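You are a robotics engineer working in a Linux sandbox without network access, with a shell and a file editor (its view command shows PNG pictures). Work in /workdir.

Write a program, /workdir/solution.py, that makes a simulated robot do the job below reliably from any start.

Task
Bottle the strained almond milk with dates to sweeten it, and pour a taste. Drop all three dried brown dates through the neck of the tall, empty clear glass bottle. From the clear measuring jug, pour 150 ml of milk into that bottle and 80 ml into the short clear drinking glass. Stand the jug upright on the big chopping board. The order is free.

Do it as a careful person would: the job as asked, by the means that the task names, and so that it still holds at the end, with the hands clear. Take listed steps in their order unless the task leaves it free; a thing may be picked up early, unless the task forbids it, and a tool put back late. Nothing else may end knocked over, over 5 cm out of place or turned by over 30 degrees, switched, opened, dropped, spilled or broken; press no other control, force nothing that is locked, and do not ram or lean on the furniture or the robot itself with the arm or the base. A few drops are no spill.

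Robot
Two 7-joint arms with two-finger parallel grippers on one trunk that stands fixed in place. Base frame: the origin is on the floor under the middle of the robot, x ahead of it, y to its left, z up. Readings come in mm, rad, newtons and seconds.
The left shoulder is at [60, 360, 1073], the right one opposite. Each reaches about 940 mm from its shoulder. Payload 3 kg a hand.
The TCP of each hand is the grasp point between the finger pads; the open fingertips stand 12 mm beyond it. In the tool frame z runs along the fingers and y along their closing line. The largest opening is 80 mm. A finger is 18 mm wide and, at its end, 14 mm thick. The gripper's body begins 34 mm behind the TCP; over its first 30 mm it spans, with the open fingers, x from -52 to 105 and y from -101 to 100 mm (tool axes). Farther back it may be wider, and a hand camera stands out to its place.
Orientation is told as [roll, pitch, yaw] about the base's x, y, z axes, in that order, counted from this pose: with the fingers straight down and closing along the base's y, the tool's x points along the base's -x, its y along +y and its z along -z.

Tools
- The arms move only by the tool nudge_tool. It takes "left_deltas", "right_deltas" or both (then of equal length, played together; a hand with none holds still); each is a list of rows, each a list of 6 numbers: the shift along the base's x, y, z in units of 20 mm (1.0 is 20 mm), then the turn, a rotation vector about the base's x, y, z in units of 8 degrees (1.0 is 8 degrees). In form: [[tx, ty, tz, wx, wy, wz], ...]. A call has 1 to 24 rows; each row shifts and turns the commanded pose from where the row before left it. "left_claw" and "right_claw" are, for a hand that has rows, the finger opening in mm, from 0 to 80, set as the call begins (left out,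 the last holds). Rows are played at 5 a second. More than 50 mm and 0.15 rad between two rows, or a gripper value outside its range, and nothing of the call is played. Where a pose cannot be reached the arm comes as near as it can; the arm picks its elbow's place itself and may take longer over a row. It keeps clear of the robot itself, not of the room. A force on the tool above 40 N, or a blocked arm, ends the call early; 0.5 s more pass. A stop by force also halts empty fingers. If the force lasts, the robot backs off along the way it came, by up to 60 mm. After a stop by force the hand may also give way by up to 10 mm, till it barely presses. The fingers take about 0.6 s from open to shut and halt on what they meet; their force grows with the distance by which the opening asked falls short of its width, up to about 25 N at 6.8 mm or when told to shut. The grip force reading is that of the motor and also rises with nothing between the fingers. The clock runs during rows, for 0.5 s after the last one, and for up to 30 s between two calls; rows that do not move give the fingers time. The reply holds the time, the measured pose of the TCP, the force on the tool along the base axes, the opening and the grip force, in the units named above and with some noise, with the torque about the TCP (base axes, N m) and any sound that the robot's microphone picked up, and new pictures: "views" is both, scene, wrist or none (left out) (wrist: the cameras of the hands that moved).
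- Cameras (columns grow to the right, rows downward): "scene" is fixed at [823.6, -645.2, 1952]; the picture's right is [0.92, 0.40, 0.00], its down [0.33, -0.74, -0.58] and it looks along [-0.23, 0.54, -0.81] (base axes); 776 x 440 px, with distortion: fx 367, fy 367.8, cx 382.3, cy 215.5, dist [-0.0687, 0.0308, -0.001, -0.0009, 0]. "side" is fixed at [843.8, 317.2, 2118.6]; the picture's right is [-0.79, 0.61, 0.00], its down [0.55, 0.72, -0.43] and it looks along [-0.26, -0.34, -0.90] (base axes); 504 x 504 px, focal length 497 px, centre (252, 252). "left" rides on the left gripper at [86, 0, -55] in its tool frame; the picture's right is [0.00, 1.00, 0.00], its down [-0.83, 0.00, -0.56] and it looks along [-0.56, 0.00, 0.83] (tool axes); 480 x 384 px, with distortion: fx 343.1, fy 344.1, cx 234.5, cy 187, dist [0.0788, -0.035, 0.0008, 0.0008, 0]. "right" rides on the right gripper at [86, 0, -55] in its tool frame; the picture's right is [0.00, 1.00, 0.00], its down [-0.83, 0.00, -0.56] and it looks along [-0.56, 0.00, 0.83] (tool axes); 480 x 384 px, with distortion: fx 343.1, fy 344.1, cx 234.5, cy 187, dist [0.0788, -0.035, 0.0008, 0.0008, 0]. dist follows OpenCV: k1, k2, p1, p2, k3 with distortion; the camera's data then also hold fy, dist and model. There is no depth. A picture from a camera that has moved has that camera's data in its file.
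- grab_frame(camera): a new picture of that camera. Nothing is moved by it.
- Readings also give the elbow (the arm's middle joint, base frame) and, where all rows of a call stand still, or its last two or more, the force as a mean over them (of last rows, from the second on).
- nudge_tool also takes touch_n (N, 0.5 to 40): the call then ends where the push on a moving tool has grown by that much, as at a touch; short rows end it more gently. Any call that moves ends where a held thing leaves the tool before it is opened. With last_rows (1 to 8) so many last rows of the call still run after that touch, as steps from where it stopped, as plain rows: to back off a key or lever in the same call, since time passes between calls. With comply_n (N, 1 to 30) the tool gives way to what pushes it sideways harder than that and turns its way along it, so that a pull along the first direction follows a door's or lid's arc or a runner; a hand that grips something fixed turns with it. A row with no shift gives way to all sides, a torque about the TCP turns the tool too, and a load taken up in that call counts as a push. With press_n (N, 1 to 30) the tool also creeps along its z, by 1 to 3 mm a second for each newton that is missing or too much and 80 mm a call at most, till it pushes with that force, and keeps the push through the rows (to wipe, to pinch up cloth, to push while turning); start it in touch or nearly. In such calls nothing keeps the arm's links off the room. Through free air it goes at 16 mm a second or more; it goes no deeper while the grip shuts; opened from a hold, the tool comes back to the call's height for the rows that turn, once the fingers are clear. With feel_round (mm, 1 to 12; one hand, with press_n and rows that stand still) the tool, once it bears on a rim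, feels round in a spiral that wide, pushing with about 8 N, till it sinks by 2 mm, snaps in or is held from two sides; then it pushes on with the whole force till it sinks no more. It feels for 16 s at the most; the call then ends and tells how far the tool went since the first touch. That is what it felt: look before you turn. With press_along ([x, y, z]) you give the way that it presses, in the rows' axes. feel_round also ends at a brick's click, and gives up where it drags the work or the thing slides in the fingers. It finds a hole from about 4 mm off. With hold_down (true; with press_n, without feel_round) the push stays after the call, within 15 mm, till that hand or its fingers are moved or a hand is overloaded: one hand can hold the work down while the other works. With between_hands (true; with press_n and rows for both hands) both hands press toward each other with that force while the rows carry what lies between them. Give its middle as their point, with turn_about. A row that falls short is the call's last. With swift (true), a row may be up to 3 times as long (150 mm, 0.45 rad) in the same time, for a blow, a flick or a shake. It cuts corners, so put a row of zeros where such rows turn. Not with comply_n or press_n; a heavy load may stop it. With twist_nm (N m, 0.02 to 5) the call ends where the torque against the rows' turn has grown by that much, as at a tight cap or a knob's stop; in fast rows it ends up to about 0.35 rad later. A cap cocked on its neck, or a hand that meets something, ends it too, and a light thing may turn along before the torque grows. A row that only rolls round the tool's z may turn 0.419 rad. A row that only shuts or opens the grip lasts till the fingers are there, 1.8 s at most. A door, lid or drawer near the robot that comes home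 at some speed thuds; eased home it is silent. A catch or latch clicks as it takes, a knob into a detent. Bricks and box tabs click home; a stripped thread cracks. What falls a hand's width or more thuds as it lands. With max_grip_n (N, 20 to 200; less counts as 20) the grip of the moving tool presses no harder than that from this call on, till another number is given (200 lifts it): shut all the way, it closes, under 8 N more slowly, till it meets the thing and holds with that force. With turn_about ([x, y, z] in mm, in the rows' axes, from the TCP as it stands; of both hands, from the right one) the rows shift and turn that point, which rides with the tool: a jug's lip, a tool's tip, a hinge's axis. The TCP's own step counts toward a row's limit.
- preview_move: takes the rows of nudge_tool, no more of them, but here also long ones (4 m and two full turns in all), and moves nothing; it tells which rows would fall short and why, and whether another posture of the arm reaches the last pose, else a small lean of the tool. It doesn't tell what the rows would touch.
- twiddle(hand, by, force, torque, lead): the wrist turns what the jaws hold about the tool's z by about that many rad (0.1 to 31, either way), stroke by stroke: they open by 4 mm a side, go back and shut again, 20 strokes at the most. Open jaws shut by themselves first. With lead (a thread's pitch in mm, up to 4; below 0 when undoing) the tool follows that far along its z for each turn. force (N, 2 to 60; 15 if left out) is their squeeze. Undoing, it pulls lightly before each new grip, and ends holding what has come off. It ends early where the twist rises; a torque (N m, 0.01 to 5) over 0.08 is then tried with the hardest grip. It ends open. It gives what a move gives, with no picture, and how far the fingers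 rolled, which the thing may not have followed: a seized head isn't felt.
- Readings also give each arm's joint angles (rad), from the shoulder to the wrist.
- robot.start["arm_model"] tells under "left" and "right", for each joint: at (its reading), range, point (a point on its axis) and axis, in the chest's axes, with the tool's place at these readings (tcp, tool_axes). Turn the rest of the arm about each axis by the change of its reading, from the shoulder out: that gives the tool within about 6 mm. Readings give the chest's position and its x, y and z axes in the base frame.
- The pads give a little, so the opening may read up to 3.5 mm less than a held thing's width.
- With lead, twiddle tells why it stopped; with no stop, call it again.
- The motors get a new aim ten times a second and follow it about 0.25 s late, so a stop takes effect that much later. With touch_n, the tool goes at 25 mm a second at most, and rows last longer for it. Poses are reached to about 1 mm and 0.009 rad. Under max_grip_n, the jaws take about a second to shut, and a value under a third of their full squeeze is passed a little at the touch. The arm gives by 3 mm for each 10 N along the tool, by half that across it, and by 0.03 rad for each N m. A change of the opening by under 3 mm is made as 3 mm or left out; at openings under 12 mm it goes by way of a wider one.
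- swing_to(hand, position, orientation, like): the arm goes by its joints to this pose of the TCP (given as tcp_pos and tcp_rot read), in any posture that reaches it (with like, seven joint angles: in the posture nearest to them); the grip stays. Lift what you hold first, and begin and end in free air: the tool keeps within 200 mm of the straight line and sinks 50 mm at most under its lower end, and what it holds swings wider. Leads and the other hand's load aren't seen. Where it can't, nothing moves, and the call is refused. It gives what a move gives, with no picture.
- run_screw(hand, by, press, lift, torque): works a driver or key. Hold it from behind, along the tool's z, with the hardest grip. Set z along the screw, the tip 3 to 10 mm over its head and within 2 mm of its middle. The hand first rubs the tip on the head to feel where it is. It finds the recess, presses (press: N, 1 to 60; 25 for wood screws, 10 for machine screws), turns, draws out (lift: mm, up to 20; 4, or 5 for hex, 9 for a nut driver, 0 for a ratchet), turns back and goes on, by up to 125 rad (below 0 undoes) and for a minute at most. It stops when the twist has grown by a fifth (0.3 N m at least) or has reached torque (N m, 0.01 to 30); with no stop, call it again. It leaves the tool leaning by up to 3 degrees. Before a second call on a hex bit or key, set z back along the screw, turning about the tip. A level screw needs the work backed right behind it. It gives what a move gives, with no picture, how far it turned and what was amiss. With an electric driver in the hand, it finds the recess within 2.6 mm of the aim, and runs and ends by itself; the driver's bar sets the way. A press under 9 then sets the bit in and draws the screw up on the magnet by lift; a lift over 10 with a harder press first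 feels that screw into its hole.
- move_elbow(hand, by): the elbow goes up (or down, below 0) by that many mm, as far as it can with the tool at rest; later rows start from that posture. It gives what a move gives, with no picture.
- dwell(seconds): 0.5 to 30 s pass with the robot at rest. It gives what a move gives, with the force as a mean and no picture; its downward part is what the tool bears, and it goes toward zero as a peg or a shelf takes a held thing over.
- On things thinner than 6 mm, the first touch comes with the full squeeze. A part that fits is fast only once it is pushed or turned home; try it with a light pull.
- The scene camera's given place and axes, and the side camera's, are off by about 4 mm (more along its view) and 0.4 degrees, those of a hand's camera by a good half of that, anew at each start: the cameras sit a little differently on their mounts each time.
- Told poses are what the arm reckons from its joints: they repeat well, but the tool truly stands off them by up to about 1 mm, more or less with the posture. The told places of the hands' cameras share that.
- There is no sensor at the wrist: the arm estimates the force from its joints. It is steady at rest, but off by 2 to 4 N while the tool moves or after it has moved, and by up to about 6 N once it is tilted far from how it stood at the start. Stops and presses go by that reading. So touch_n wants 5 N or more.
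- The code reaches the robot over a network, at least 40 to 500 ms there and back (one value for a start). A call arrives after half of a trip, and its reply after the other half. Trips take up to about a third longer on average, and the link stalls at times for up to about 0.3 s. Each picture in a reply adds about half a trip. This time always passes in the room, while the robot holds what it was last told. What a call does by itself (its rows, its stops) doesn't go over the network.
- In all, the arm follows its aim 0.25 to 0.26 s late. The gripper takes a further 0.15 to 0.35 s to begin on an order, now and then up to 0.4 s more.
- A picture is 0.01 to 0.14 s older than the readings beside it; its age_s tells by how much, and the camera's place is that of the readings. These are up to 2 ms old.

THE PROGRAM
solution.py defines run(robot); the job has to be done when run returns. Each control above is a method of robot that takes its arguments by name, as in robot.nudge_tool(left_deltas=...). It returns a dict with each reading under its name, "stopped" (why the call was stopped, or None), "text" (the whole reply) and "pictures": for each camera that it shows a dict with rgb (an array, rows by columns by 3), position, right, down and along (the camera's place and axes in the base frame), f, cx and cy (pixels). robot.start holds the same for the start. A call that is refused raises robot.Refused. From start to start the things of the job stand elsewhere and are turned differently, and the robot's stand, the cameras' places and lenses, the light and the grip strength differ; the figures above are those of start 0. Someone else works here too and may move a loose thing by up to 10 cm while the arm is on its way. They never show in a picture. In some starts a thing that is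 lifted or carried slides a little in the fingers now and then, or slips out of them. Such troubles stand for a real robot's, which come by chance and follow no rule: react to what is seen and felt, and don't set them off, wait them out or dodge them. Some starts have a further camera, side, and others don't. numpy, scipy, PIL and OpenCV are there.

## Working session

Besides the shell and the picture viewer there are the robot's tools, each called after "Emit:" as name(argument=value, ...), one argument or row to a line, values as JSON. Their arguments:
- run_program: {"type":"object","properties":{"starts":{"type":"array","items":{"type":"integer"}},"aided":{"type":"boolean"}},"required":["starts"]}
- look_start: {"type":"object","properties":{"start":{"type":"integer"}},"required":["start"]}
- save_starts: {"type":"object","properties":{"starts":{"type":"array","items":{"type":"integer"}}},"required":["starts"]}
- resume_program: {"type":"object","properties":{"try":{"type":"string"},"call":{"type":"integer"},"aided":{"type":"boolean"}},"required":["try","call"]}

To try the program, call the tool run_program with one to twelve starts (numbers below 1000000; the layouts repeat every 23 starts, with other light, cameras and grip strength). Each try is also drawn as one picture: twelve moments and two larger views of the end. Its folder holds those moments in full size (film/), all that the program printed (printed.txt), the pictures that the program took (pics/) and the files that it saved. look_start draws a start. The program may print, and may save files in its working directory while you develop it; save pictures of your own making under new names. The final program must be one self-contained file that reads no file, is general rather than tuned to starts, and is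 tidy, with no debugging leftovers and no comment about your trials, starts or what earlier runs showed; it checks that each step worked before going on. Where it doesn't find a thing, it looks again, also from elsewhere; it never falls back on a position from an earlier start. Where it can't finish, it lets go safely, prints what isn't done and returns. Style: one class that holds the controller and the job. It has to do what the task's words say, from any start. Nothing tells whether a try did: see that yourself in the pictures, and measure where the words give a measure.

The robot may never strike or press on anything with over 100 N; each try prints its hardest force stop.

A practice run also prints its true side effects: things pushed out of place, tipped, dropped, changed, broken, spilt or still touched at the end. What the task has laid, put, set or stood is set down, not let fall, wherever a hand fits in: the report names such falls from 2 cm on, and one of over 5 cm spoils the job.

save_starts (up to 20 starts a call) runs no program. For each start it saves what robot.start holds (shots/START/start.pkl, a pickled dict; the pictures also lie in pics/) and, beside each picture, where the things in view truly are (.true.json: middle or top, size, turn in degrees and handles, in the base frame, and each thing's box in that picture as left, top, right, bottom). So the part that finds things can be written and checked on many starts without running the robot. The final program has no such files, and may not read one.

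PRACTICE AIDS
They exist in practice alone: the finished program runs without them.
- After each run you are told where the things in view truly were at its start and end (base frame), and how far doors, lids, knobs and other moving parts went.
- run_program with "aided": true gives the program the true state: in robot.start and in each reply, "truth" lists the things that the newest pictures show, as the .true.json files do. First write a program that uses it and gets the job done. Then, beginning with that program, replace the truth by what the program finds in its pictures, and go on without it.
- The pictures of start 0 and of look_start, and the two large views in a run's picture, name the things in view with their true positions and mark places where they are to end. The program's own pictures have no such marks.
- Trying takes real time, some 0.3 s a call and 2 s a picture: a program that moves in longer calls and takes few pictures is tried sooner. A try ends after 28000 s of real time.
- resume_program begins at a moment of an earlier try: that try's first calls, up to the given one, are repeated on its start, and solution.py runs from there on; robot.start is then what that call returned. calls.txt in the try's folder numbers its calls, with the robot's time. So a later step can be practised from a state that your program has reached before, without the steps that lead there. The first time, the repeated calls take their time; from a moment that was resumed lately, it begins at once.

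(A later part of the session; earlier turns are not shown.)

View /workdir/runs/039_start224518/film.png

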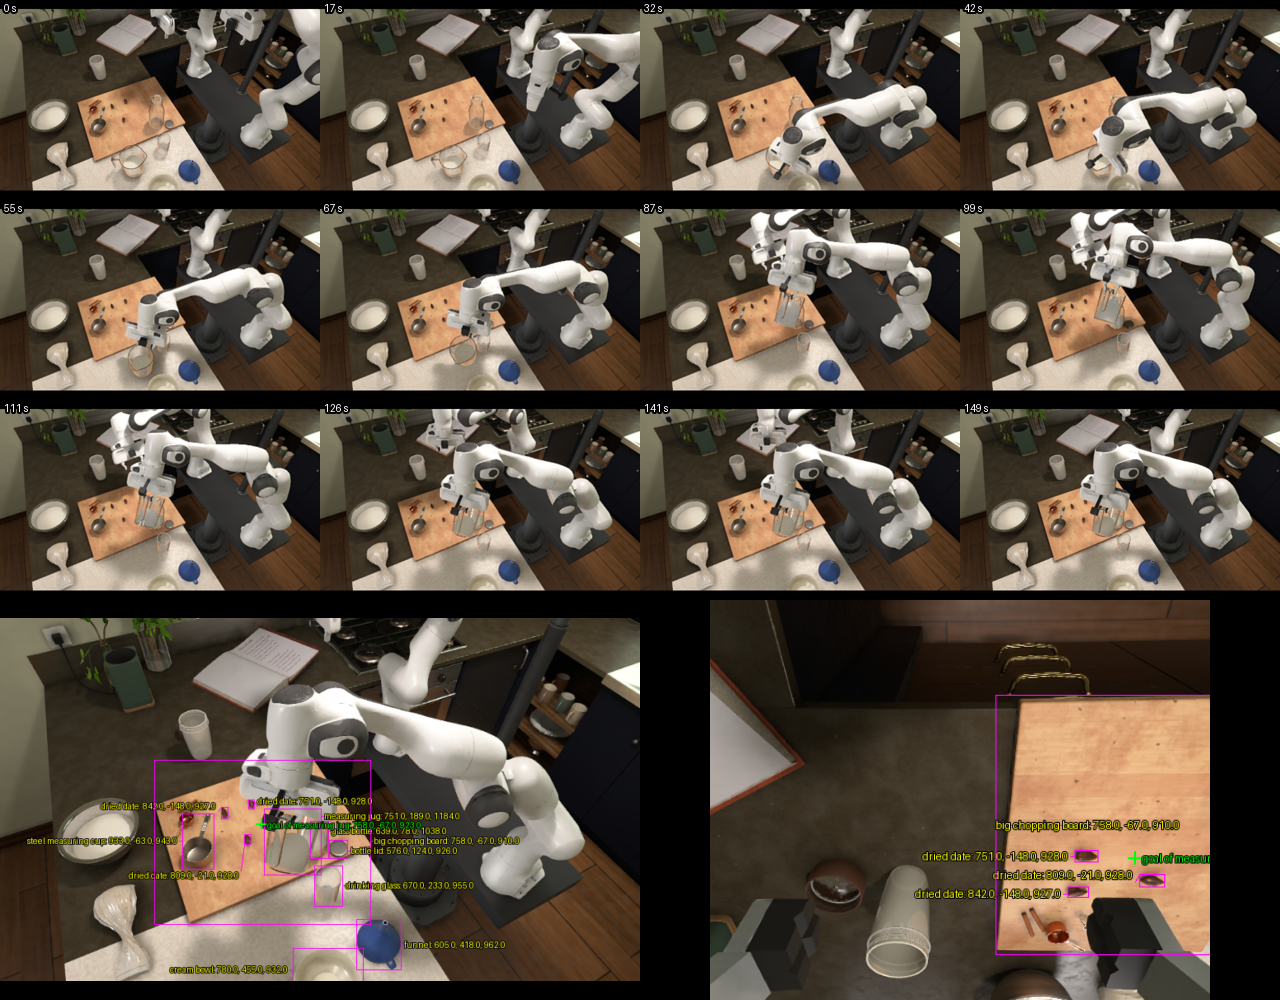

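```bash
cd /workdir; cmp solution.py dev/final_039.py && echo same; wc -l dev/src/*.py; ls runs | tail -15
```

```text
same
   71 dev/src/a1_head.py
  143 dev/src/b_geom.py
   75 dev/src/c_vision.py
  289 dev/src/d_find.py
  191 dev/src/e_motion.py
  190 dev/src/f_look.py
  143 dev/src/g_dates.py
  425 dev/src/h_jug.py
 1527 total
038_start29
038_start32
038_start43
039_start224518
039_start283588
039_start298491
039_start57103
039_start572891
039_start619070
039_start677377
039_start715573
039_start767660
039_start824863
039_start887575
039_start934628
```

```bash
cd /workdir/dev; cat src/e_motion.py
```

```text
class Job:
    """Drives both arms and does the job."""

    def __init__(self, robot):
        self.robot = robot
        self.state = robot.start
        self.random = np.random.default_rng(0)
        self.arms = {hand: arm_of(robot.start, hand) for hand in HANDS}
        self.aim = {hand: self.tcp(hand) for hand in HANDS}
        self.home = {hand: self.joints(hand) for hand in HANDS}
        self.mounts = {hand: [] for hand in HANDS}
        self.board = None
        self.things = {}
        self.lost = {"bottle", "glass", "jug"}
        self.jug_heading = 0.0
        self.dates = []
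        self.holder = None
        self.grip = None
        self.most_milk = FULLEST
        self.seen_floor = None
        self.dropped = 0
        self.poured = {}
        self.served = set()
        self.stood = False

    # ------------------------------------------------------------------------------ readings

    def tcp(self, hand):
        roll, pitch, yaw = np.degrees(self.state[hand + "_tcp_rot"])
        return pose(self.state[hand + "_tcp_pos"], yaw, pitch, roll) @ DOWN

    def joints(self, hand):
        return np.array(self.state[hand + "_joint angles"])

    def width(self, hand):
        return self.state[hand + "_width"]

    # ------------------------------------------------------------------------------ planning

    def carried(self, hand, fingers=True):
        """Balls in the tool's frame around the hand and what it holds."""
        balls = [HAND_BALLS] + [FINGER_BALLS] * fingers
        if hand == self.holder:
            points = place(np.linalg.inv(self.grip), JUG_SKIN)
            balls.append(np.c_[points, np.zeros(len(points))])
        return np.vstack(balls)

    def obstacles(self, ignore):
        """Upright cylinders (axis, radius, top) around the tall things that stand on the worktop."""
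        for name, foot in self.things.items():
            if name not in ignore and not (name == "jug" and self.holder):
                yield from ((foot[:2], radius, foot[2] + height) for radius, height in HULL[name])
                if name == "jug":
                    yield (foot + along(self.jug_heading, -85))[:2], 20, foot[2] + 140

    def gap_to_arm(self, hand, centres, radii, joints):
        """Room between the balls and the other arm, as it would stand at the given joints."""
        others, sizes = arm_balls(self.arms[OTHER[hand]], joints, self.carried(OTHER[hand]))
        square = (centres ** 2).sum(-1)[..., None] - 2 * centres @ others.T + (others ** 2).sum(-1)
        return (np.sqrt(np.maximum(square, 0)) - sizes - radii[:, None]).min((-1, -2))

    def room(self, hand, joints, floor=HIGH, ignore=(), fingers=True, other=True):
        """The least distance of the arm at these joints from anything that it might hit."""
        centres, radii = arm_balls(self.arms[hand], joints, self.carried(hand, fingers))
        floor = floor if "bottle" in self.things else TALLEST
        bottom = centres[..., 2] - radii
        gaps = [bottom[..., 2:7].min(-1) - max(floor, LOW + 50), bottom[..., 7:].min(-1) - floor,
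                (centres[..., 7:, 0] - radii[7:]).min(-1) - self.arms[hand].shoulder[0] - 90]
        for axis, radius, top in self.obstacles(ignore):
            apart = np.linalg.norm(centres[..., :2] - axis, axis=-1)
            gaps.append((np.hypot(np.maximum(apart - radius, 0), np.maximum(centres[..., 2] - top, 0)) - radii).min(-1))
        if other:
            gaps.append(self.gap_to_arm(hand, centres, radii, self.joints(OTHER[hand])) - 15)
        return np.min(gaps, 0)

    def postures(self, hand, targets, tries):
        """Joints with a raised elbow that reach the targets, and the target that each belongs to."""
        arm = self.arms[hand]
        index = np.repeat(np.arange(len(targets)), tries)
        seeds = [0, 0.2, 0, 1.7, 0, 1.4, 0] + self.random.normal(size=(len(index), 7)) * [.4, .3, .4, .3, .7, .4, 0]
        seeds[:, 0] += arm.axes[0, 2] * np.radians(bearing(targets[index, :3, 3] - arm.shoulder))
        seeds[:, 6] = self.random.uniform(arm.low[6] + 0.5, arm.high[6] - 0.5, len(index))
        seeds[::tries] = self.joints(hand)
        joints, reached = inverse(arm, targets[index], seeds, 22)
        return index[reached], joints[reached]

    def plan(self, hand, paths, costs=0.0, tries=0, least=4.0, **scene):
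        """Ranks paths (path, step, 4, 4) of the tool: a list of (cost, index, joints at each step).

        With tries, the arm may begin in any posture; without, it begins as it stands.
        """
        arm = self.arms[hand]
        if tries:
            index, joints = self.postures(hand, paths[:, 0], tries)
        else:
            index, joints = np.arange(len(paths)), np.tile(self.joints(hand), (len(paths), 1))
            least = min(least, self.room(hand, self.joints(hand), **scene) - 1)
        track = np.zeros((len(index), 0, 7))
        for step in range(paths.shape[1]):
            if len(index):
                joints, good = inverse(arm, paths[index, step], joints, 6)
                good &= joints[:, 3] > 0.62
                track = np.concatenate([track, joints[:, None]], 1)[good]
                index, joints = index[good], joints[good]
        if not len(index):
            return []
        room = np.concatenate([self.room(hand, part, **scene) for part in np.array_split(track, len(track) // 50 + 1)])
        limit = np.minimum(track - arm.low, arm.high - track).min((1, 2))
        cost = (np.broadcast_to(costs, len(paths))[index]
                + 4 * np.maximum(0.45 - limit, 0)
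                + 3 * np.maximum(1.0 - track[..., 3].min(1), 0) + 0.8 * np.maximum(1.7 - track[..., 3].min(1), 0)
                + 2 * np.maximum(0.5 - track[..., 5].min(1), 0)
                + 0.3 * np.abs(track[..., 2]).max(1)
                + 0.3 * np.abs(np.diff(track, axis=1)).max(2).sum(1)
                + 0.15 * np.abs(track[:, 0] - self.joints(hand)).max(1)
                + np.maximum(1 - room / 35, 0).mean(1) * 3 + np.maximum(1 - room.min(1) / 20, 0) * 2)
        return [(cost[i], index[i], track[i]) for i in np.argsort(cost) if room[i].min() >= least]

    def route(self, hand, goal):
        """Joint postures that lead to the goal through free air, or None."""
        arm, start = self.arms[hand], self.joints(hand)
        needed = min(20.0, self.room(hand, np.array([start, goal])).min() - 2)
        if self.room(hand, between(np.array([start, goal]), 30)).min() >= needed:
            return np.array([start, goal])
        for spread in (0.4, 0.8):
            middles = np.repeat([(start + goal) / 2, self.home[hand]], 60, 0)
            vias = np.clip(middles + self.random.normal(size=middles.shape) * spread, arm.low + 0.3, arm.high - 0.3)
            keys = np.stack(np.broadcast_arrays(start, vias, goal), 1)
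            for key in keys[np.argsort(np.linalg.norm(np.diff(keys, axis=1), axis=2).sum(1))]:
                if key[1, 3] > 0.7 and self.room(hand, between(key, 24)).min() >= needed:
                    return key
        return None

    # ------------------------------------------------------------------------------ moving

    def arrived(self, hand, target):
        """Whether the last call ran to its end and left the hand at the target."""
        shift, turn = difference(self.tcp(hand), target)
        done = not self.state["stopped"] and np.linalg.norm(shift) < 5 and np.linalg.norm(turn) < 0.04
        self.aim[hand] = target if done else self.tcp(hand)
        return done

    def follow(self, hand, poses, speed=150.0, spin=35.0, **options):
        """Leads the tool through the poses at no more than speed mm and spin degrees a second."""
        poses = np.concatenate([[self.aim[hand]], np.reshape(poses, (-1, 4, 4))])
        rows = []
        for shift, turn in zip(*difference(poses[:-1], poses[1:])):
            seconds = max(np.linalg.norm(shift) / speed, np.degrees(np.linalg.norm(turn)) / spin)
            count = int(np.ceil(5 * seconds - 1e-3))
            rows += [(np.r_[shift / 20, np.degrees(turn) / 8] / max(count, 1)).tolist()] * count
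        for first in range(0, len(rows), 24):
            part = np.array(rows[first:first + 24])
            target = shifted(self.aim[hand], 20 * part[:, :3].sum(0))
            for turn in Rotation.from_rotvec(8 * part[:, 3:], degrees=True).as_matrix():
                target[:3, :3] = turn @ target[:3, :3]
            self.state = self.robot.nudge_tool(**{hand + "_deltas": part.tolist()}, **options)
            if not self.arrived(hand, target):
                return False
        return True

    def fingers(self, hand, opening, **options):
        self.state = self.robot.nudge_tool(**{hand + "_deltas": [[0] * 6] * 6, hand + "_claw": opening}, **options)
        return self.width(hand)

    def swing(self, hand, goal, target=None):
        """Takes the arm by its joints to a posture, and there to the target pose if one is given."""
        keys = self.route(hand, goal)
        if keys is None:
            return False
        stops = [q for a, b in zip(keys, keys[1:])
                 for q in between(np.array([a, b]), int(np.abs(b - a).max() / 1.6) + 1)[1:]]
        for joints in stops:
            frame = target if joints is stops[-1] and target is not None else forward(self.arms[hand], joints)[0]
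            angles = angles_of(frame @ DOWN)
            try:
                self.state = self.robot.swing_to(hand=hand, position=frame[:3, 3].tolist(),
                                                 orientation=angles.tolist(), like=joints.tolist())
            except self.robot.Refused:
                return False
            if not self.arrived(hand, frame):
                return False
        return True

    def enter(self, hand, paths, ranking):
        """Swings to the beginning of the best path that the arm can get to; returns its index."""
        for _, index, track in ranking[:6]:
            if self.swing(hand, track[0], paths[index, 0]):
                return index
        return None
```

```bash
cd /workdir/dev; cat src/h_jug.py
```

```text
    # ------------------------------------------------------------------------------ taking the jug

    def mouth(self, name):
        return self.things[name] + (0, 0, HULL[name][-1][1])

    def standing_jug(self):
        return pose(self.things["jug"], self.jug_heading)

    def approach(self, hand, grasp):
        """Ways from over the jug down to the grasps: a high pose, a close one and the grasp."""
        close = grasp @ pose((0, 0, -45))
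        top = shifted(close, along(bearing(self.arms[hand].shoulder - close[..., :3, 3]), 15, 60))
        return np.stack([top, close, grasp], -3)

    def take_jug(self, hands):
        """Gets the jug by its handle into one of the hands, turning it first where the handle is out of reach."""
        grips = tool(HANDLE, 0, [75, 80, 70])
        for _ in range(10):
            self.locate("jug")
            for hand in hands:
                self.rise(hand)
                paths = self.approach(hand, self.standing_jug() @ grips)
                lifted = shifted(paths[:, 2:], along(bearing(self.arms[hand].shoulder - self.things["jug"]), 20, 110))
                ranking = self.plan(hand, np.concatenate([paths, lifted], 1), [0, 0.5, 0.3], tries=16,
                                    floor=LOW, ignore=["jug"], other=False)
                if ranking:
                    break
            else:
                self.turn_jug(self.nearest_hands(self.things["jug"])[0])
                continue
            self.make_way(OTHER[hand], ranking[0][2])
            index = self.enter(hand, paths, ranking)
            if index is not None and self.grasp_jug(hand, grips[index], 56, (18, 26)) and self.lift_jug():
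                return True
        return False

    def grasp_jug(self, hand, grip, opening, widths):
        """From the high pose, looks at the jug once more, goes down and shuts the fingers on it."""
        if self.width(hand) < 75:
            self.fingers(hand, 80)
        if not self.confirm("jug", self.photo(hand)):
            return False
        path = self.approach(hand, self.standing_jug() @ grip)
        if self.follow(hand, path[1], **{hand + "_claw": opening}) and self.follow(hand, path[2], touch_n=12):
            if widths[0] < self.fingers(hand, 0, max_grip_n=200) < widths[1]:
                self.holder, self.grip = hand, grip
                return True
        self.let_go(hand, opening)
        return False

    def let_go(self, hand, opening):
        """Opens the fingers, draws the hand back from the jug and sees where that stands now."""
        self.fingers(hand, opening)
        self.holder = None
        self.follow(hand, self.approach(hand, self.aim[hand])[1::-1], speed=60)
        self.fingers(hand, 80)
        self.confirm("jug", self.photo(hand))

    def note_jug_below(self):
        """Believes the jug to stand straight under the place at which it was held."""
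        held = self.aim[self.holder] @ np.linalg.inv(self.grip)
        self.note("jug", np.r_[held[:2, 3], self.ground(held[:3, 3])], bearing(held[:3, 0]))

    def release_jug(self, opening):
        """Lets go of the jug where it has come to stand."""
        self.note_jug_below()
        self.let_go(self.holder, opening)

    def lift_jug(self):
        """Raises the jug clear of the low things; where it slips out, the hand lets go."""
        hand = self.holder
        inward = bearing(self.arms[hand].shoulder - self.things["jug"])
        lifted = shifted(self.aim[hand], [(0, 0, 30), along(inward, 15, LOW + 25 - self.things["jug"][2])])
        if self.follow(hand, lifted[0], speed=25) and self.follow(hand, lifted[1], speed=50) and self.holds_jug():
            return True
        if self.holds_jug():
            self.follow(hand, self.standing_jug() @ self.grip, touch_n=8)
        self.let_go(hand, 56)
        return False

    def holds_jug(self):
        return self.holder is not None and self.width(self.holder) > 16

    def turn_jug(self, hand):
        """Pinches the jug's wall and turns the jug just off the table, so that its handle comes nearer."""
        jug, shoulder = self.things["jug"], self.arms[hand].shoulder
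        inward = bearing(shoulder - jug)
        draw = self.random
        count = 1200
        side = draw.choice([-1, 1], count)
        grips = (pose(yaw=draw.choice([-1, 1], count) * draw.uniform(30, 140, count))
                 @ tool(PINCH, 90 * side, draw.uniform(58, 122, count), WALL_SLOPE * side))
        shift = along(inward + draw.uniform(-40, 40, count), draw.choice([0, 0, 40, 80], count), 0)
        turn = wrap(inward + 180 + draw.uniform(-100, 100, count) - self.jug_heading)
        share = np.linspace(0, 1, 7)
        moves = pose(jug + (0, 0, 6) + share[:, None] * shift[:, None], self.jug_heading + share * turn[:, None])
        wrist = (moves[:, -1] @ tool(HANDLE, 0, 75) @ pose((0, 0, -210)))[:, :3, 3]
        costs = (np.maximum(np.linalg.norm(wrist - shoulder, axis=1) - 715, 0) / 12 + np.abs(turn) / 150
                 + np.linalg.norm(shift, axis=1) / 50 + 6 * (1 + grips[:, 2, 2]))
        skin = place(moves, JUG_SKIN)
        for name, thing in self.things.items():
            if name != "jug":
                gap = np.linalg.norm(skin[..., :2] - thing[:2], axis=-1).min(2) - HULL[name][0][0]
                costs += 100 * (gap[:, 1:].min(1) < np.minimum(gap[:, 0], 15))
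        paths = np.concatenate([self.approach(hand, self.standing_jug() @ grips), moves @ grips[:, None]], 1)
        self.retire(OTHER[hand])
        ranking = self.plan(hand, paths, costs, tries=2, floor=LOW, ignore=["jug"])
        index = self.enter(hand, paths, [entry for entry in ranking if entry[0] < 100])
        if index is None or not self.grasp_jug(hand, grips[index], 36, (0.5, 12)):
            return
        way = self.standing_jug() @ np.linalg.inv(pose(jug, bearing(moves[index, 0, :3, 0]))) @ moves[index] @ self.grip
        if self.follow(hand, way, speed=40, spin=20):
            self.follow(hand, shifted(way[-1], (0, 0, -6)), touch_n=10)
        self.release_jug(36)

    # ------------------------------------------------------------------------------ carrying it

    def jug_key(self):
        """The held jug as: its spout's x, y and z, its heading and its tilt."""
        jug = self.aim[self.holder] @ np.linalg.inv(self.grip)
        tilt = np.degrees(np.arctan2(-jug[2, 0], jug[2, 2]))
        return np.r_[place(jug, SPOUT[None])[0], bearing(jug[:3, 1]) - 90, tilt]

    def plan_carry(self, ends, costs, floor=LOW):
        """Ranks ways of the held jug to the first of each row of keys and on through the others.

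        Returns (cost, keys from here on, joints along them), the best first.
        """
        here, shoulder = self.jug_key(), self.arms[self.holder].shoulder
        index, winding, side, lean = grid(range(len(ends)), [-360, 0, 360], [0, -140, 140], [0.5, 1.2])
        index = index.astype(int)
        turn = wrap(ends[index, 0, 3] - here[3]) + winding
        index, turn, side, lean = (values[np.abs(turn) < 290] for values in (index, turn, side, lean))
        ends = ends[index]
        ends[..., 3] = (here[3] + turn)[:, None]
        up = here.copy()
        if here[4] < 20:
            inward = shoulder - here[:3]
            up[:3] += along(bearing(inward), 20 * (np.linalg.norm(inward) > 600), max(CARRY - here[2], 0))
        via = (up + ends[:, 0]) / 2
        via[:, :3] += along(bearing(ends[:, 0] - up) + 90, side)
        via[:, 2], via[:, 4] = np.maximum(via[:, 2], CARRY), np.minimum(via[:, 4] * lean, FIRST_TILT)
        keys = np.concatenate([np.stack(np.broadcast_arrays(here, up, via), 1), ends], 1)
        steps = np.concatenate([keys[:, 1:2], between(keys[:, 1:4], 7)[:, 1:], between(keys[:, 3:], 2)[:, 1:]], 1)
        ranking = self.plan(self.holder, jug_poses(steps) @ self.grip, costs[index] + np.abs(side) / 300,
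                            floor=floor, other=False)
        return [(cost, keys[i], joints) for cost, i, joints in ranking]

    def reachable(self, keys):
        """Asks the robot whether it can lead the held jug through the keys."""
        poses = jug_poses(between(keys, 24 // (len(keys) - 1))) @ self.grip
        shift, turn = difference(poses[:-1], poses[1:])
        rows = np.c_[shift / 20, np.degrees(turn) / 8].tolist()
        return "fall short" not in self.robot.preview_move(**{self.holder + "_deltas": rows})["text"]

    def carry(self, keys, speed=100.0, spin=25.0, **options):
        """Leads the held jug from where it is through the keys."""
        keys = np.vstack([self.jug_key(), keys])
        keys[0, 3] = keys[1, 3] + wrap(keys[0, 3] - keys[1, 3])
        way = [key for a, b in zip(keys, keys[1:])
               for key in between(np.array([a, b]), int(np.abs(b - a)[3:].max() / 10) + 1)[1:]]
        poses = jug_poses(np.array(way)) @ self.grip
        return self.holds_jug() and self.follow(self.holder, poses, speed, spin, **options)

    def stand_jug(self, taker, aside):
        """Sets the jug on a free part of the board; with a taker, so that this hand can take its handle."""
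        hand = self.holder
        spots, headings, costs = self.standing_places(hand, taker, self.bare_board(aside))
        if not len(spots):
            return False
        ends = np.zeros((len(spots), 3, 5))
        ends[..., :3] = (spots + along(headings, SPOUT[0], SPOUT[2]))[:, None]
        ends[:, 0, 2], ends[:, 1, 2] = CARRY, LOW + 20 + SPOUT[2]
        ends[..., 3] = headings[:, None]
        self.retire(OTHER[hand])
        for _, keys, _ in self.plan_carry(ends, costs, BOARD - 20)[:8]:
            if not self.reachable(keys):
                continue
            if not self.carry(np.vstack([keys[1:-1], keys[-1] + (0, 0, 15, 0, 0)])):
                return False
            self.carry(keys[-1] - (0, 0, 2, 0, 0), speed=12, touch_n=7)
            self.release_jug(56)
            return True
        return False

    def bare_board(self, aside):
        """The cells of the map at which the free hand sees the board with nothing on it."""
        cells = map_points(BOARD)
        view = self.look_at(OTHER[self.holder], self.board[:3, 3], (68, 58, 48), (480, 540), aside=aside)
        if view is None:
            return np.zeros(MAP_SHAPE, bool)
        bare = ndimage.median_filter(wooden(view, 0.28) > 0, 7) & (self.ground(cells) == BOARD)
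        for name in AMOUNTS:
            bare &= np.linalg.norm(cells[..., :2] - self.things[name][:2], axis=-1) > HULL[name][0][0]
        return bare

    def standing_places(self, hand, taker, bare):
        """Places and headings of the jug on the bare board, and their costs."""
        clear = ndimage.distance_transform_edt(bare) * MAP_STEP
        cells = np.argwhere(clear > 72)
        cells = cells[self.random.integers(len(cells), size=1500)] if len(cells) else cells
        spots = np.c_[MAP_ORIGIN + MAP_STEP * cells, np.full(len(cells), BOARD)]
        headings = self.random.uniform(-180, 180, len(spots))
        costs = np.maximum(110 - clear[tuple(cells.T)], 0) / 20
        costs += np.linalg.norm(spots - self.board[:3, 3], axis=1) / 100
        for user in {hand, taker or hand}:
            wrist = (pose(spots, headings) @ tool(HANDLE, 0, 75) @ pose((0, 0, -210)))[:, :3, 3]
            costs += np.maximum(np.linalg.norm(wrist - self.arms[user].shoulder, axis=1) - 700, 0) / 15

        def lacking(point, offset, needed):
            """How much too near a point is to the place that lies so far ahead of the jug's middle."""
            return np.maximum(needed - np.linalg.norm((spots + along(headings, offset) - point)[:, :2], axis=1), 0)

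        costs += sum(lacking(self.things["bottle"], offset, 150) for offset in (0, -100, -170)) / 20
        for date in self.dates:
            # Each date needs room for the hand, and less of it for the forearm.
            shoulder = min((arm.shoulder for arm in self.arms.values()), key=lambda at: np.linalg.norm(at - date[:3]))
            forearm = date[:3] + along(bearing(shoulder - date[:3]), 200)
            costs += (lacking(date[:3], 0, 190) + lacking(date[:3], -85, 140)) / 8 + lacking(forearm, 0, 130) / 40
        best = np.argsort(costs + self.random.uniform(0, 1.5, len(costs)))[:90]
        return spots[best], headings[best], costs[best]

    # ------------------------------------------------------------------------------ pouring

    def pour_key(self, name, heading, tilt):
        """The jug with its spout over a vessel, and its belly clear of the low things."""
        belly = SPOUT[2] * np.cos(np.radians(tilt)) - 22 * np.sin(np.radians(tilt))
        x, y, z = self.mouth(name) + along(heading, -SHORT[name], OVER)
        return np.array([x, y, max(z, LOW + 10 + belly), heading, tilt])

    def waiting_key(self, name, heading):
        """The jug beside a vessel, ready to come over it."""
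        x, y, z = self.mouth(name) + along(heading, -45, 28)
        return np.array([x, y, max(z, CARRY - 50), heading, FIRST_TILT - 2])

    def bring_jug(self, name):
        """Brings the jug up to a vessel, with the other hand watching from the side.

        Returns the jug's heading and the watcher's first picture, which is None where this hand can't pour there.
        """
        watcher = OTHER[self.holder]
        self.confirm(name, self.look_at(watcher, self.mouth(name) - (0, 0, 70), (58, 45, 32), (320, 400, 480), name))
        headings = np.arange(0, 360, 15.0)
        ends = [[self.waiting_key(name, heading), self.pour_key(name, heading, self.dry_tilt()),
                 self.pour_key(name, heading, 82)] for heading in headings]
        height, dips, distances = WATCH[name]
        across = np.r_[25:180:15, -25:-180:-15]
        costs = ((np.abs(across) - 95) / 45) ** 2
        if name in self.poured:
            costs += self.random.uniform(0, 3, len(costs))
        options = {}
        for cost, keys, joints in self.plan_carry(np.array(ends), np.zeros(len(headings))):
            heading = keys[-1, 3]
            if heading not in options and len(options) < 8:
                paths, ranking = self.viewpoints(watcher, self.things[name] + (0, 0, height), dips, distances, name,
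                                                 heading + across, costs, other=False)
                ranking = [entry for entry in ranking[:100] if self.gap_along(watcher, entry[2][0], joints[-5:]) > 30
                           and self.in_sight(name, paths[entry[1], 0], self.holder, joints[-5:])]
                options[heading] = (cost + (ranking[0][0] if ranking else np.inf), keys, joints, paths, ranking)
        for cost, keys, joints, paths, ranking in sorted(options.values(), key=lambda option: option[0]):
            self.make_way(watcher, joints)
            if ranking and self.reachable(keys):
                return keys[-1, 3], self.look_from(watcher, paths, ranking) if self.carry(keys[1:4]) else None
        return None, None

    def refit_jug(self, watching, least):
        """Sees whether the jug has slid in the fingers, and if both cameras agree, takes that into the grip."""
        jug = self.aim[self.holder] @ np.linalg.inv(self.grip)
        for second_look in (False, True):
            views = [watching] + [self.photo(hand) for hand in HANDS if second_look]
            change, fit = find_held_jug(views, jug)
            if fit < 0.15 * len(views) or np.linalg.norm(change / (2, 2, 1)) < least:
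                return
        self.grip = np.linalg.inv(slid(change[None])[0]) @ self.grip

    def dry_tilt(self):
        """A tilt at which nothing runs out yet."""
        return tilt_for(self.most_milk + 70)

    def pour(self, name):
        """Brings the spout over a vessel and pours what it lacks, if the vessel stands where it was believed to."""
        self.locate(name)
        heading, view = self.bring_jug(name)
        if not self.holds_jug() or not self.confirm(name, view):
            return
        self.refit_jug(view, 2)
        waiting = self.waiting_key(name, heading)
        if self.carry(self.pour_key(name, heading, self.dry_tilt()), speed=60, spin=8):
            view = self.photo(OTHER[self.holder])
            if self.confirm(name, view):
                self.meter(name, heading, view)
                self.carry(self.pour_key(name, heading, max(self.jug_key()[4] - 10, FIRST_TILT)), spin=12)
        if self.holds_jug():
            self.carry(waiting)

    def read_depth(self, name, view, empty, most):
        """The depth of the milk in a vessel: 0 while none shows, None where the picture doesn't tell."""
        walls, expected = walls_of(view, name, self.things[name]), INSIDE[name][1]
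        floor = milk_floor(walls, empty, expected)
        if floor is not None:
            self.seen_floor = floor
        if self.seen_floor is not None:
            return milk_depth(walls, empty, self.seen_floor, most)
        depth = milk_depth(walls, empty, np.full(walls.shape[2], expected), most)
        return depth if depth and depth > 11 else 0

    def tilt_jug(self, name, heading, tilt, spin):
        """Turns the jug about its spout over a vessel, or waits a moment where it has that tilt already."""
        if abs(tilt - self.jug_key()[4]) > 0.1:
            return self.carry(self.pour_key(name, heading, tilt), speed=30, spin=spin)
        self.state = self.robot.dwell(seconds=0.5)
        return self.holds_jug()

    def meter(self, name, heading, view):
        """Tilts the jug by small steps, and back, until the watcher sees the vessel's amount at rest in it.

        How much the jug holds isn't known, so many guesses of it run alongside, and the one that explains
        the latest depths best sets the next step.
        """
        goal, per_mm, standing = AMOUNTS[name], INSIDE[name][2], pose(self.things[name])[None]
        empty, first_likeness = walls_of(view, name, self.things[name]), likeness(view, name, standing)[0]
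        self.seen_floor, left, amount, rests = None, self.most_milk, 0.0, 0
        if name in self.poured:
            empty = np.zeros_like(empty)
            amount = per_mm * (self.read_depth(name, view, empty, 50) or 0)
            if not amount:
                return
        guesses = guesses_of(left, amount)
        for _ in range(45):
            tilt, began, lack = self.jug_key()[4], self.state["time_s"], goal - amount
            if rests >= 3 and lack < 0.9 * per_mm + 1 or left < -15:
                break
            # Near the goal the jug tips back, and three pictures are taken while the milk comes to rest.
            rests = rests + 1 if 0 < rests < 3 or lack < 0.8 * per_mm + 0.6 * max(left - capacity(tilt), 0) else 0
            excess = -80 if rests else min(lack + 1, 0.45 * lack + 8, 43)
            if not self.tilt_jug(name, heading, tilt if rests > 1 else tilt_for(left - excess), 8 if rests else 2.5):
                break
            view = self.photo(OTHER[self.holder])
            if likeness(view, name, standing)[0] < 0.4 * first_likeness:
                break
            if not rests:
                self.refit_jug(view, 3.5)
            drain(guesses, tilt, self.state["time_s"] - began - 0.6)
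            drain(guesses, self.jug_key()[4], 0.6)
            depth = self.read_depth(name, view, empty, guesses.poured[guesses.misfit.argmin()] / per_mm + 22)
            if depth is not None and depth * per_mm > amount - 35:
                weigh(guesses, depth, per_mm, 3 if rests else 1)
            best = guesses.misfit.argmin()
            left, amount = guesses.left[best], guesses.poured[best]
            if depth or name in self.poured:
                self.poured[name] = amount
            if depth and rests > 1 and depth * per_mm > 0.93 * goal:
                self.served.add(name)
        self.most_milk = min(self.most_milk, left + 30)

    # ------------------------------------------------------------------------------ the whole job

    def serve_milk(self):
        """Pours both amounts and stands the jug on the board, where the other hand takes over if it has to."""
        taker = None
        for _ in range(5):
            if not self.take_jug([taker, OTHER[taker]] if taker else self.nearest_hands(self.things["jug"])):
                raise RuntimeError("the jug can't be taken by its handle")
            for name in [*AMOUNTS] * 2:
                if self.holds_jug() and name not in self.served:
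                    self.pour(name)
            finished = len(self.poured) == len(AMOUNTS)
            taker = OTHER[self.holder] if self.holds_jug() and not finished else None
            self.put_jug_down(taker)
            self.locate("jug")
            self.stood = self.things["jug"][2] == BOARD
            if finished and self.stood:
                return
        raise RuntimeError("the milk can't be served")

    def put_jug_down(self, taker=None):
        """Empties the hand: the jug goes on the board, else back to where it was taken from."""
        for aside in (0, 40, -40):
            if self.holds_jug() and self.stand_jug(taker, aside):
                return
        if self.holds_jug():
            home = np.r_[place(self.standing_jug(), SPOUT[None])[0], self.jug_heading, 0]
            ends = np.array([[np.r_[home[:2], CARRY, home[3:]], home + (0, 0, 15, 0, 0)]])
            for _, keys, joints in self.plan_carry(ends, np.zeros(1), TABLE - 20)[:1]:
                self.make_way(OTHER[self.holder], joints)
                if self.carry(keys[1:]):
                    self.carry(keys[-1] - (0, 0, 17, 0, 0), speed=12, touch_n=7)
                    return self.release_jug(56)
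            if self.holds_jug():
                raise RuntimeError("there is no way to set the jug down")
        self.note_jug_below()
        self.fingers(self.holder, 80)
        self.holder = None
        self.lost.add("jug")

    def clear_hands(self):
        if self.holder:
            self.put_jug_down()
        for hand in HANDS:
            self.retire(hand)

    def run(self):
        for steps in ((self.survey, self.serve_milk, self.bottle_dates), (self.clear_hands,)):
            try:
                for step in steps:
                    step()
            except Exception as trouble:
                print("Trouble:", trouble)
        self.report()

    def report(self):
        missing = [f"{DATES - self.dropped} of the dates not seen to arrive in the bottle"] * (self.dropped < DATES)
        missing += [f"{goal:.0f} ml not seen in the {name}, which holds about {self.poured.get(name, 0):.0f}"
                    for name, goal in AMOUNTS.items() if name not in self.served or self.poured[name] > 1.1 * goal]
        missing += ["the jug is not standing on the board"] * (not self.stood)
        if missing:
            print("Not done:", "; ".join(missing))
        else:
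            print("Done: the dates and about {bottle:.0f} ml are in the bottle, about {glass:.0f} ml in the glass,"
                  " and the jug stands on the board.".format(**self.poured))


def run(robot):
    Job(robot).run()
```

```bash
cd /workdir/dev; cat src/a1_head.py src/b_geom.py; cat ../runs/039_start224518/calls.txt | cut -c1-220 | tail -60; cat ../runs/039_start224518/printed.txt; ls ../runs/039_start224518 ../runs/039_start224518/pics | tail -50
```

```text
"""Bottles almond milk with dates, pours a taste and stands the jug on the chopping board.

Lengths are in mm, angles in degrees (joints in rad), volumes in ml. Poses are 4 x 4 matrices in
the base frame, and most helpers take whole stacks of them.
"""
from types import SimpleNamespace

import cv2
import numpy as np
from scipy import ndimage
from scipy.spatial.transform import Rotation

HANDS = ("left", "right")
OTHER = {"left": "right", "right": "left"}

# The job.
DATES = 3
AMOUNTS = {"bottle": 150.0, "glass": 80.0}

# Heights of the workplace. Small utensils stay under LOW, everything but the bottle under HIGH.
TABLE, BOARD, LOW, HIGH, TALLEST = 900.0, 920.0, 968.0, 1075.0, 1160.0
BOARD_SIZE = np.array([440.0, 560.0])
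MAP_ORIGIN, MAP_STEP, MAP_SHAPE = np.array([240.0, -600.0]), 2.0, (450, 600)

# A lying date's middle is this high.
DATE_MIDDLE = 8.0

# The jug's frame stands on the middle of its base, with x toward the spout. It is carried by the
# top of its HANDLE, and turned by a PINCH on its sloping wall.
SPOUT = np.array([70.0, 0.0, 142.0])
HANDLE = np.array([-69.5, 0.0, 131.0])
PINCH, WALL_SLOPE = np.array([57.2, 0.0, 128.0]), 4.6

# Upright cylinders (radius, height) that enclose each tall thing.
HULL = {
    "bottle": [(45, 190), (35, 210), (25, 236)],
    "glass": [(36, 109)],
    "jug": [(68, 145)],
    "funnel": [(68, 72), (42, 100), (24, 128)],
}

# Edges that the clear vessels show: rings (radius, height, points on it), walls (radius, height), the handle (x, z).
RINGS = {"bottle": [(38, 2, 28), (24, 218, 14), (24, 230, 18)], "glass": [(31, 1, 16), (34, 109, 32)],
         "jug": [(50, 3, 12)]}
WALLS = {"bottle": [(43, 8), (43, 130), (39, 150), (29, 175), (30, 200)], "glass": [(31, 6), (35.3, 104)],
         "jug": [(50.3, 8), (59.3, 140)]}
HANDLE_LINE = np.array([(-63, 132), (-80, 133), (-92, 126), (-97, 110), (-97, 80), (-96, 45)], float)

# Inside the vessels: the radius, the height of the floor, and ml for each mm of depth.
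INSIDE = {"bottle": (40.0, 7.5, 5.13), "glass": (28.5, 10.5, 2.53)}

# Tilts of the jug, and how much it can hold at them. It is filled with FULLEST at the most.
CAPACITY = np.array([(0, 1300), (40, 667), (50, 484), (54, 400), (58, 317), (62, 240), (66, 173), (70, 115),
                     (74, 66), (78, 30), (82, 6), (88, -20)], float).T
FULLEST = 400.0

# The spout travels at the height CARRY. It arrives at FIRST_TILT, and pours OVER a mouth and SHORT of its middle.
CARRY, FIRST_TILT, OVER = 1185.0, 42.0, 14.0
SHORT = {"bottle": 6.0, "glass": 10.0}

# The watching camera faces this height on the vessel, from one of these dips and distances.
WATCH = {"bottle": (150, (16, 24), (370, 410, 460)), "glass": (90, (23, 30), (340, 390, 450))}

# Balls (x, y, z, radius) in the tool's frame that enclose the hand, its camera and the wrist.
HAND_BALLS = np.array(
    [(0, y, z, 24) for y in (-80, -40, 0, 40, 80) for z in (-57, -92)]
    + [(-38, 0, -70, 22), (89, 0, -60, 21), (52, 0, -88, 18), (0, 0, -140, 62), (0, 0, -210, 62)], float)
FINGER_BALLS = np.array([(0, y, -8, 18) for y in (-42, 0, 42)], float)

# Three corners of a finger pad's back in the tool's frame, with the fingers shut.
PAD = np.array([(10.2, 8.5, 9.3), (10.2, 8.5, -5.3), (-3.5, 8.5, -5.3)])


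# ---------------------------------------------------------------------------------- geometry

def pose(xyz=(0, 0, 0), yaw=0.0, pitch=0.0, roll=0.0):
    """A shift, then turns about z, the new y and the new x."""
    xyz = np.asarray(xyz, float)
    shape = np.broadcast_shapes(xyz.shape[:-1], np.shape(yaw), np.shape(pitch), np.shape(roll))
    angles = np.stack([np.broadcast_to(a, shape) for a in (yaw, pitch, roll)], -1).reshape(-1, 3)
    result = np.zeros(shape + (4, 4))
    result[..., :3, :3] = Rotation.from_euler("ZYX", angles, degrees=True).as_matrix().reshape(shape + (3, 3))
    result[..., :3, 3] = xyz
    result[..., 3, 3] = 1
    return result


DOWN = np.diag([-1.0, 1, -1, 1])
CAMERA = pose((86, 0, -55), pitch=-34.26)


def tool(xyz, heading, dip, roll=0.0):
    """Fingers pointing along a heading, dip degrees under the level, with the camera below or behind."""
    return pose(xyz, heading, 0, roll) @ pose(pitch=np.asarray(dip) - 90.0) @ DOWN


def viewpoint(target, heading, dip, distance):
    """The tool pose at which the hand's camera faces a target."""
    back = np.multiply.outer(distance, [0, 0, -1.0])
    return tool(target, heading, dip) @ pose(back) @ np.linalg.inv(CAMERA)


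def place(frame, points):
    """Points (n, 3) of a frame, or of a stack of frames, in the outer frame."""
    return points @ np.swapaxes(frame[..., :3, :3], -1, -2) + frame[..., None, :3, 3]


def shifted(frame, shift):
    """The same orientation, moved along the base axes."""
    return pose(shift) @ frame


def along(heading, length=1.0, z=0.0):
    """A vector with the given level length and height."""
    angle = np.radians(heading)
    return np.stack(np.broadcast_arrays(length * np.cos(angle), length * np.sin(angle), z), -1).astype(float)


def at_height(rows, z):
    """Points with the x and y that begin each row."""
    return np.c_[rows[:, :2], np.full(len(rows), z)]


def bearing(vector):
    return np.degrees(np.arctan2(vector[..., 1], vector[..., 0]))


def wrap(angle):
    return (angle + 180.0) % 360.0 - 180.0


def grid(*axes):
    """Every combination of the values, as one flat array for each argument."""
    return [a.ravel() for a in np.meshgrid(*[np.asarray(a, float) for a in axes], indexing="ij")]


def difference(start, end):
    """The shift and the rotation vector (rad) that lead from one pose to another."""
    turn = end[..., :3, :3] @ np.swapaxes(start[..., :3, :3], -1, -2)
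    vector = Rotation.from_matrix(turn.reshape(-1, 3, 3)).as_rotvec().reshape(turn.shape[:-1])
    return end[..., :3, 3] - start[..., :3, 3], vector


def angles_of(frame):
    """Roll, pitch and yaw (rad) of a pose."""
    yaw = np.arctan2(frame[1, 0], frame[0, 0])
    rest = pose(yaw=-np.degrees(yaw)) @ frame
    return np.array([np.arctan2(-rest[1, 2], rest[1, 1]), np.arctan2(-rest[2, 0], rest[0, 0]), yaw])


def between(keys, count):
    """Straight steps through key values (..., key, value), count of them from each key to the next."""
    share = (np.arange(1, count + 1) / count)[:, None]
    steps = keys[..., :-1, None, :] + share * np.diff(keys, axis=-2)[..., None, :]
    return np.concatenate([keys[..., :1, :], steps.reshape(keys.shape[:-2] + (-1, keys.shape[-1]))], -2)


def jug_poses(keys):
    """Jug poses from rows of: the spout's x, y and z, the heading and the tilt."""
    return pose(keys[..., :3], keys[..., 3], keys[..., 4]) @ pose(-SPOUT)


JUG_SKIN = np.vstack([along(np.arange(0, 360, 30), 48 + z / 12, z) for z in (0, 48, 96, 144)]
                     + [SPOUT, (-101, 0, 30), (-101, 0, 85)])


def arm_of(start, hand):
    """The joints of one arm as screw axes in the base frame."""
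    model, chest = start["arm_model"][hand], np.array(start["chest position"])
    axes = np.array(model["axis"]) / np.linalg.norm(model["axis"], axis=1, keepdims=True)
    tcp = pose(chest + model["tcp"])
    tcp[:3, :3] = Rotation.from_matrix(np.transpose(model["tool_axes"])).as_matrix()
    low, high = np.transpose(model["range"])
    return SimpleNamespace(at=np.array(model["at"]), low=low, high=high, points=chest + model["point"], axes=axes,
                           cross=np.cross(np.eye(3), axes[:, None]), tcp=tcp, shoulder=chest + model["point"][1])


def forward(arm, joints):
    """The tool's pose, and a point on and the direction of each joint's axis."""
    shape = joints.shape[:-1]
    turn, shift = np.broadcast_to(np.eye(3), shape + (3, 3)), np.zeros(shape + (3,))
    points, axes = [], []
    for i, cross in enumerate(arm.cross):
        points.append(turn @ arm.points[i] + shift)
        axes.append(turn @ arm.axes[i])
        angle = (joints[..., i] - arm.at[i])[..., None, None]
        turn = turn @ (np.eye(3) + np.sin(angle) * cross + (1 - np.cos(angle)) * (cross @ cross))
        shift = points[-1] - turn @ arm.points[i]
    frame = pose(shift)
    frame[..., :3, :3] = turn
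    return frame @ arm.tcp, np.stack(points, -2), np.stack(axes, -2)


def inverse(arm, target, joints, rounds):
    """Damped least squares from the given joints; also tells which targets were reached."""
    for _ in range(rounds):
        frame, points, axes = forward(arm, joints)
        shift, turn = difference(frame, target)
        error = np.concatenate([shift / 300, turn], -1)
        jacobian = np.concatenate([np.cross(axes, frame[:, None, :3, 3] - points) / 300, axes], -1)
        normal = np.swapaxes(jacobian, 1, 2) @ jacobian + 0.002 * np.eye(6)
        step = (jacobian @ np.linalg.solve(normal, error[..., None]))[..., 0]
        step /= np.maximum(1, np.abs(step).max(1, keepdims=True) / 0.6)
        joints = np.clip(joints + step, arm.low + 0.06, arm.high - 0.06)
    return joints, np.linalg.norm(error, axis=1) < 0.008


def arm_balls(arm, joints, carried):
    """Centres and radii of balls that enclose the arm (the first seven) and the hand's balls."""
    frame, points, _ = forward(arm, joints)
    shoulder, upper, elbow, wrist = (points[..., i, :] for i in (1, 2, 3, 4))
    links = [0.4 * shoulder + 0.6 * upper, upper] + [elbow + s * (wrist - elbow) for s in (0, 0.25, 0.5, 0.75, 1)]
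    centres = np.concatenate([np.stack(links, -2), place(frame, carried[:, :3])], -2)
    return centres, np.r_[65, 70, 75, 65, 65, 80, 80, carried[:, 3]]
39 81.5 s grab_frame
40 81.8 s grab_frame
41 82.1 s grab_frame
42 84.0 s nudge_tool
43 84.1 s grab_frame
44 87.2 s nudge_tool
45 87.4 s grab_frame
46 88.8 s nudge_tool
47 89.0 s grab_frame
48 90.5 s nudge_tool
49 90.7 s grab_frame
50 92.1 s nudge_tool
51 92.3 s grab_frame
52 93.7 s nudge_tool
53 93.9 s grab_frame
54 95.3 s nudge_tool
55 95.5 s grab_frame
56 97.0 s nudge_tool
57 97.1 s grab_frame
58 98.5 s nudge_tool
59 98.7 s grab_frame
60 100.1 s nudge_tool
61 100.3 s grab_frame
62 101.5 s nudge_tool
63 101.7 s grab_frame
64 102.7 s nudge_tool
65 102.9 s grab_frame
66 103.9 s nudge_tool
67 104.1 s grab_frame
68 105.7 s nudge_tool
69 105.9 s grab_frame
70 107.2 s dwell
71 107.4 s grab_frame
72 108.7 s dwell
73 108.9 s grab_frame
74 110.9 s nudge_tool
75 112.4 s nudge_tool
76 114.5 s swing_to
77 116.5 s swing_to
78 116.7 s grab_frame
79 117.9 s swing_to
80 118.1 s grab_frame
81 120.5 s swing_to
82 120.7 s grab_frame
83 123.1 s swing_to
84 125.6 s swing_to
85 125.8 s grab_frame
86 128.4 s swing_to
87 131.0 s swing_to
88 131.2 s grab_frame
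89 133.9 s swing_to
90 136.3 s swing_to
91 136.4 s grab_frame
92 138.9 s swing_to
93 141.2 s swing_to
94 141.4 s grab_frame
95 143.8 s swing_to
96 146.3 s swing_to
97 146.4 s grab_frame
98 149.0 s swing_to
Trouble: there is no way to set the jug down
Trouble: there is no way to set the jug down
Not done: 3 of the dates not seen to arrive in the bottle; 80 ml not seen in the glass, which holds about 0; the jug is not standing on the board
053_right.json
053_right.png
055_right.json
055_right.png
058_right.json
058_right.png
060_right.json
060_right.png
062_right.json
062_right.png
064_right.json
064_right.png
067_right.json
067_right.png
069_right.json
069_right.png
071_right.json
071_right.png
074_right.json
074_right.png
076_right.json
076_right.png
078_right.json
078_right.png
080_right.json
080_right.png
083_right.json
083_right.png
085_right.json
085_right.png
087_right.json
087_right.png
089_right.json
089_right.png
095_right.json
095_right.png
098_right.json
098_right.png
100_right.json
100_right.png
104_right.json
104_right.png
107_right.json
107_right.png
111_right.json
111_right.png
115_right.json
115_right.png
118_right.json
118_right.png
```

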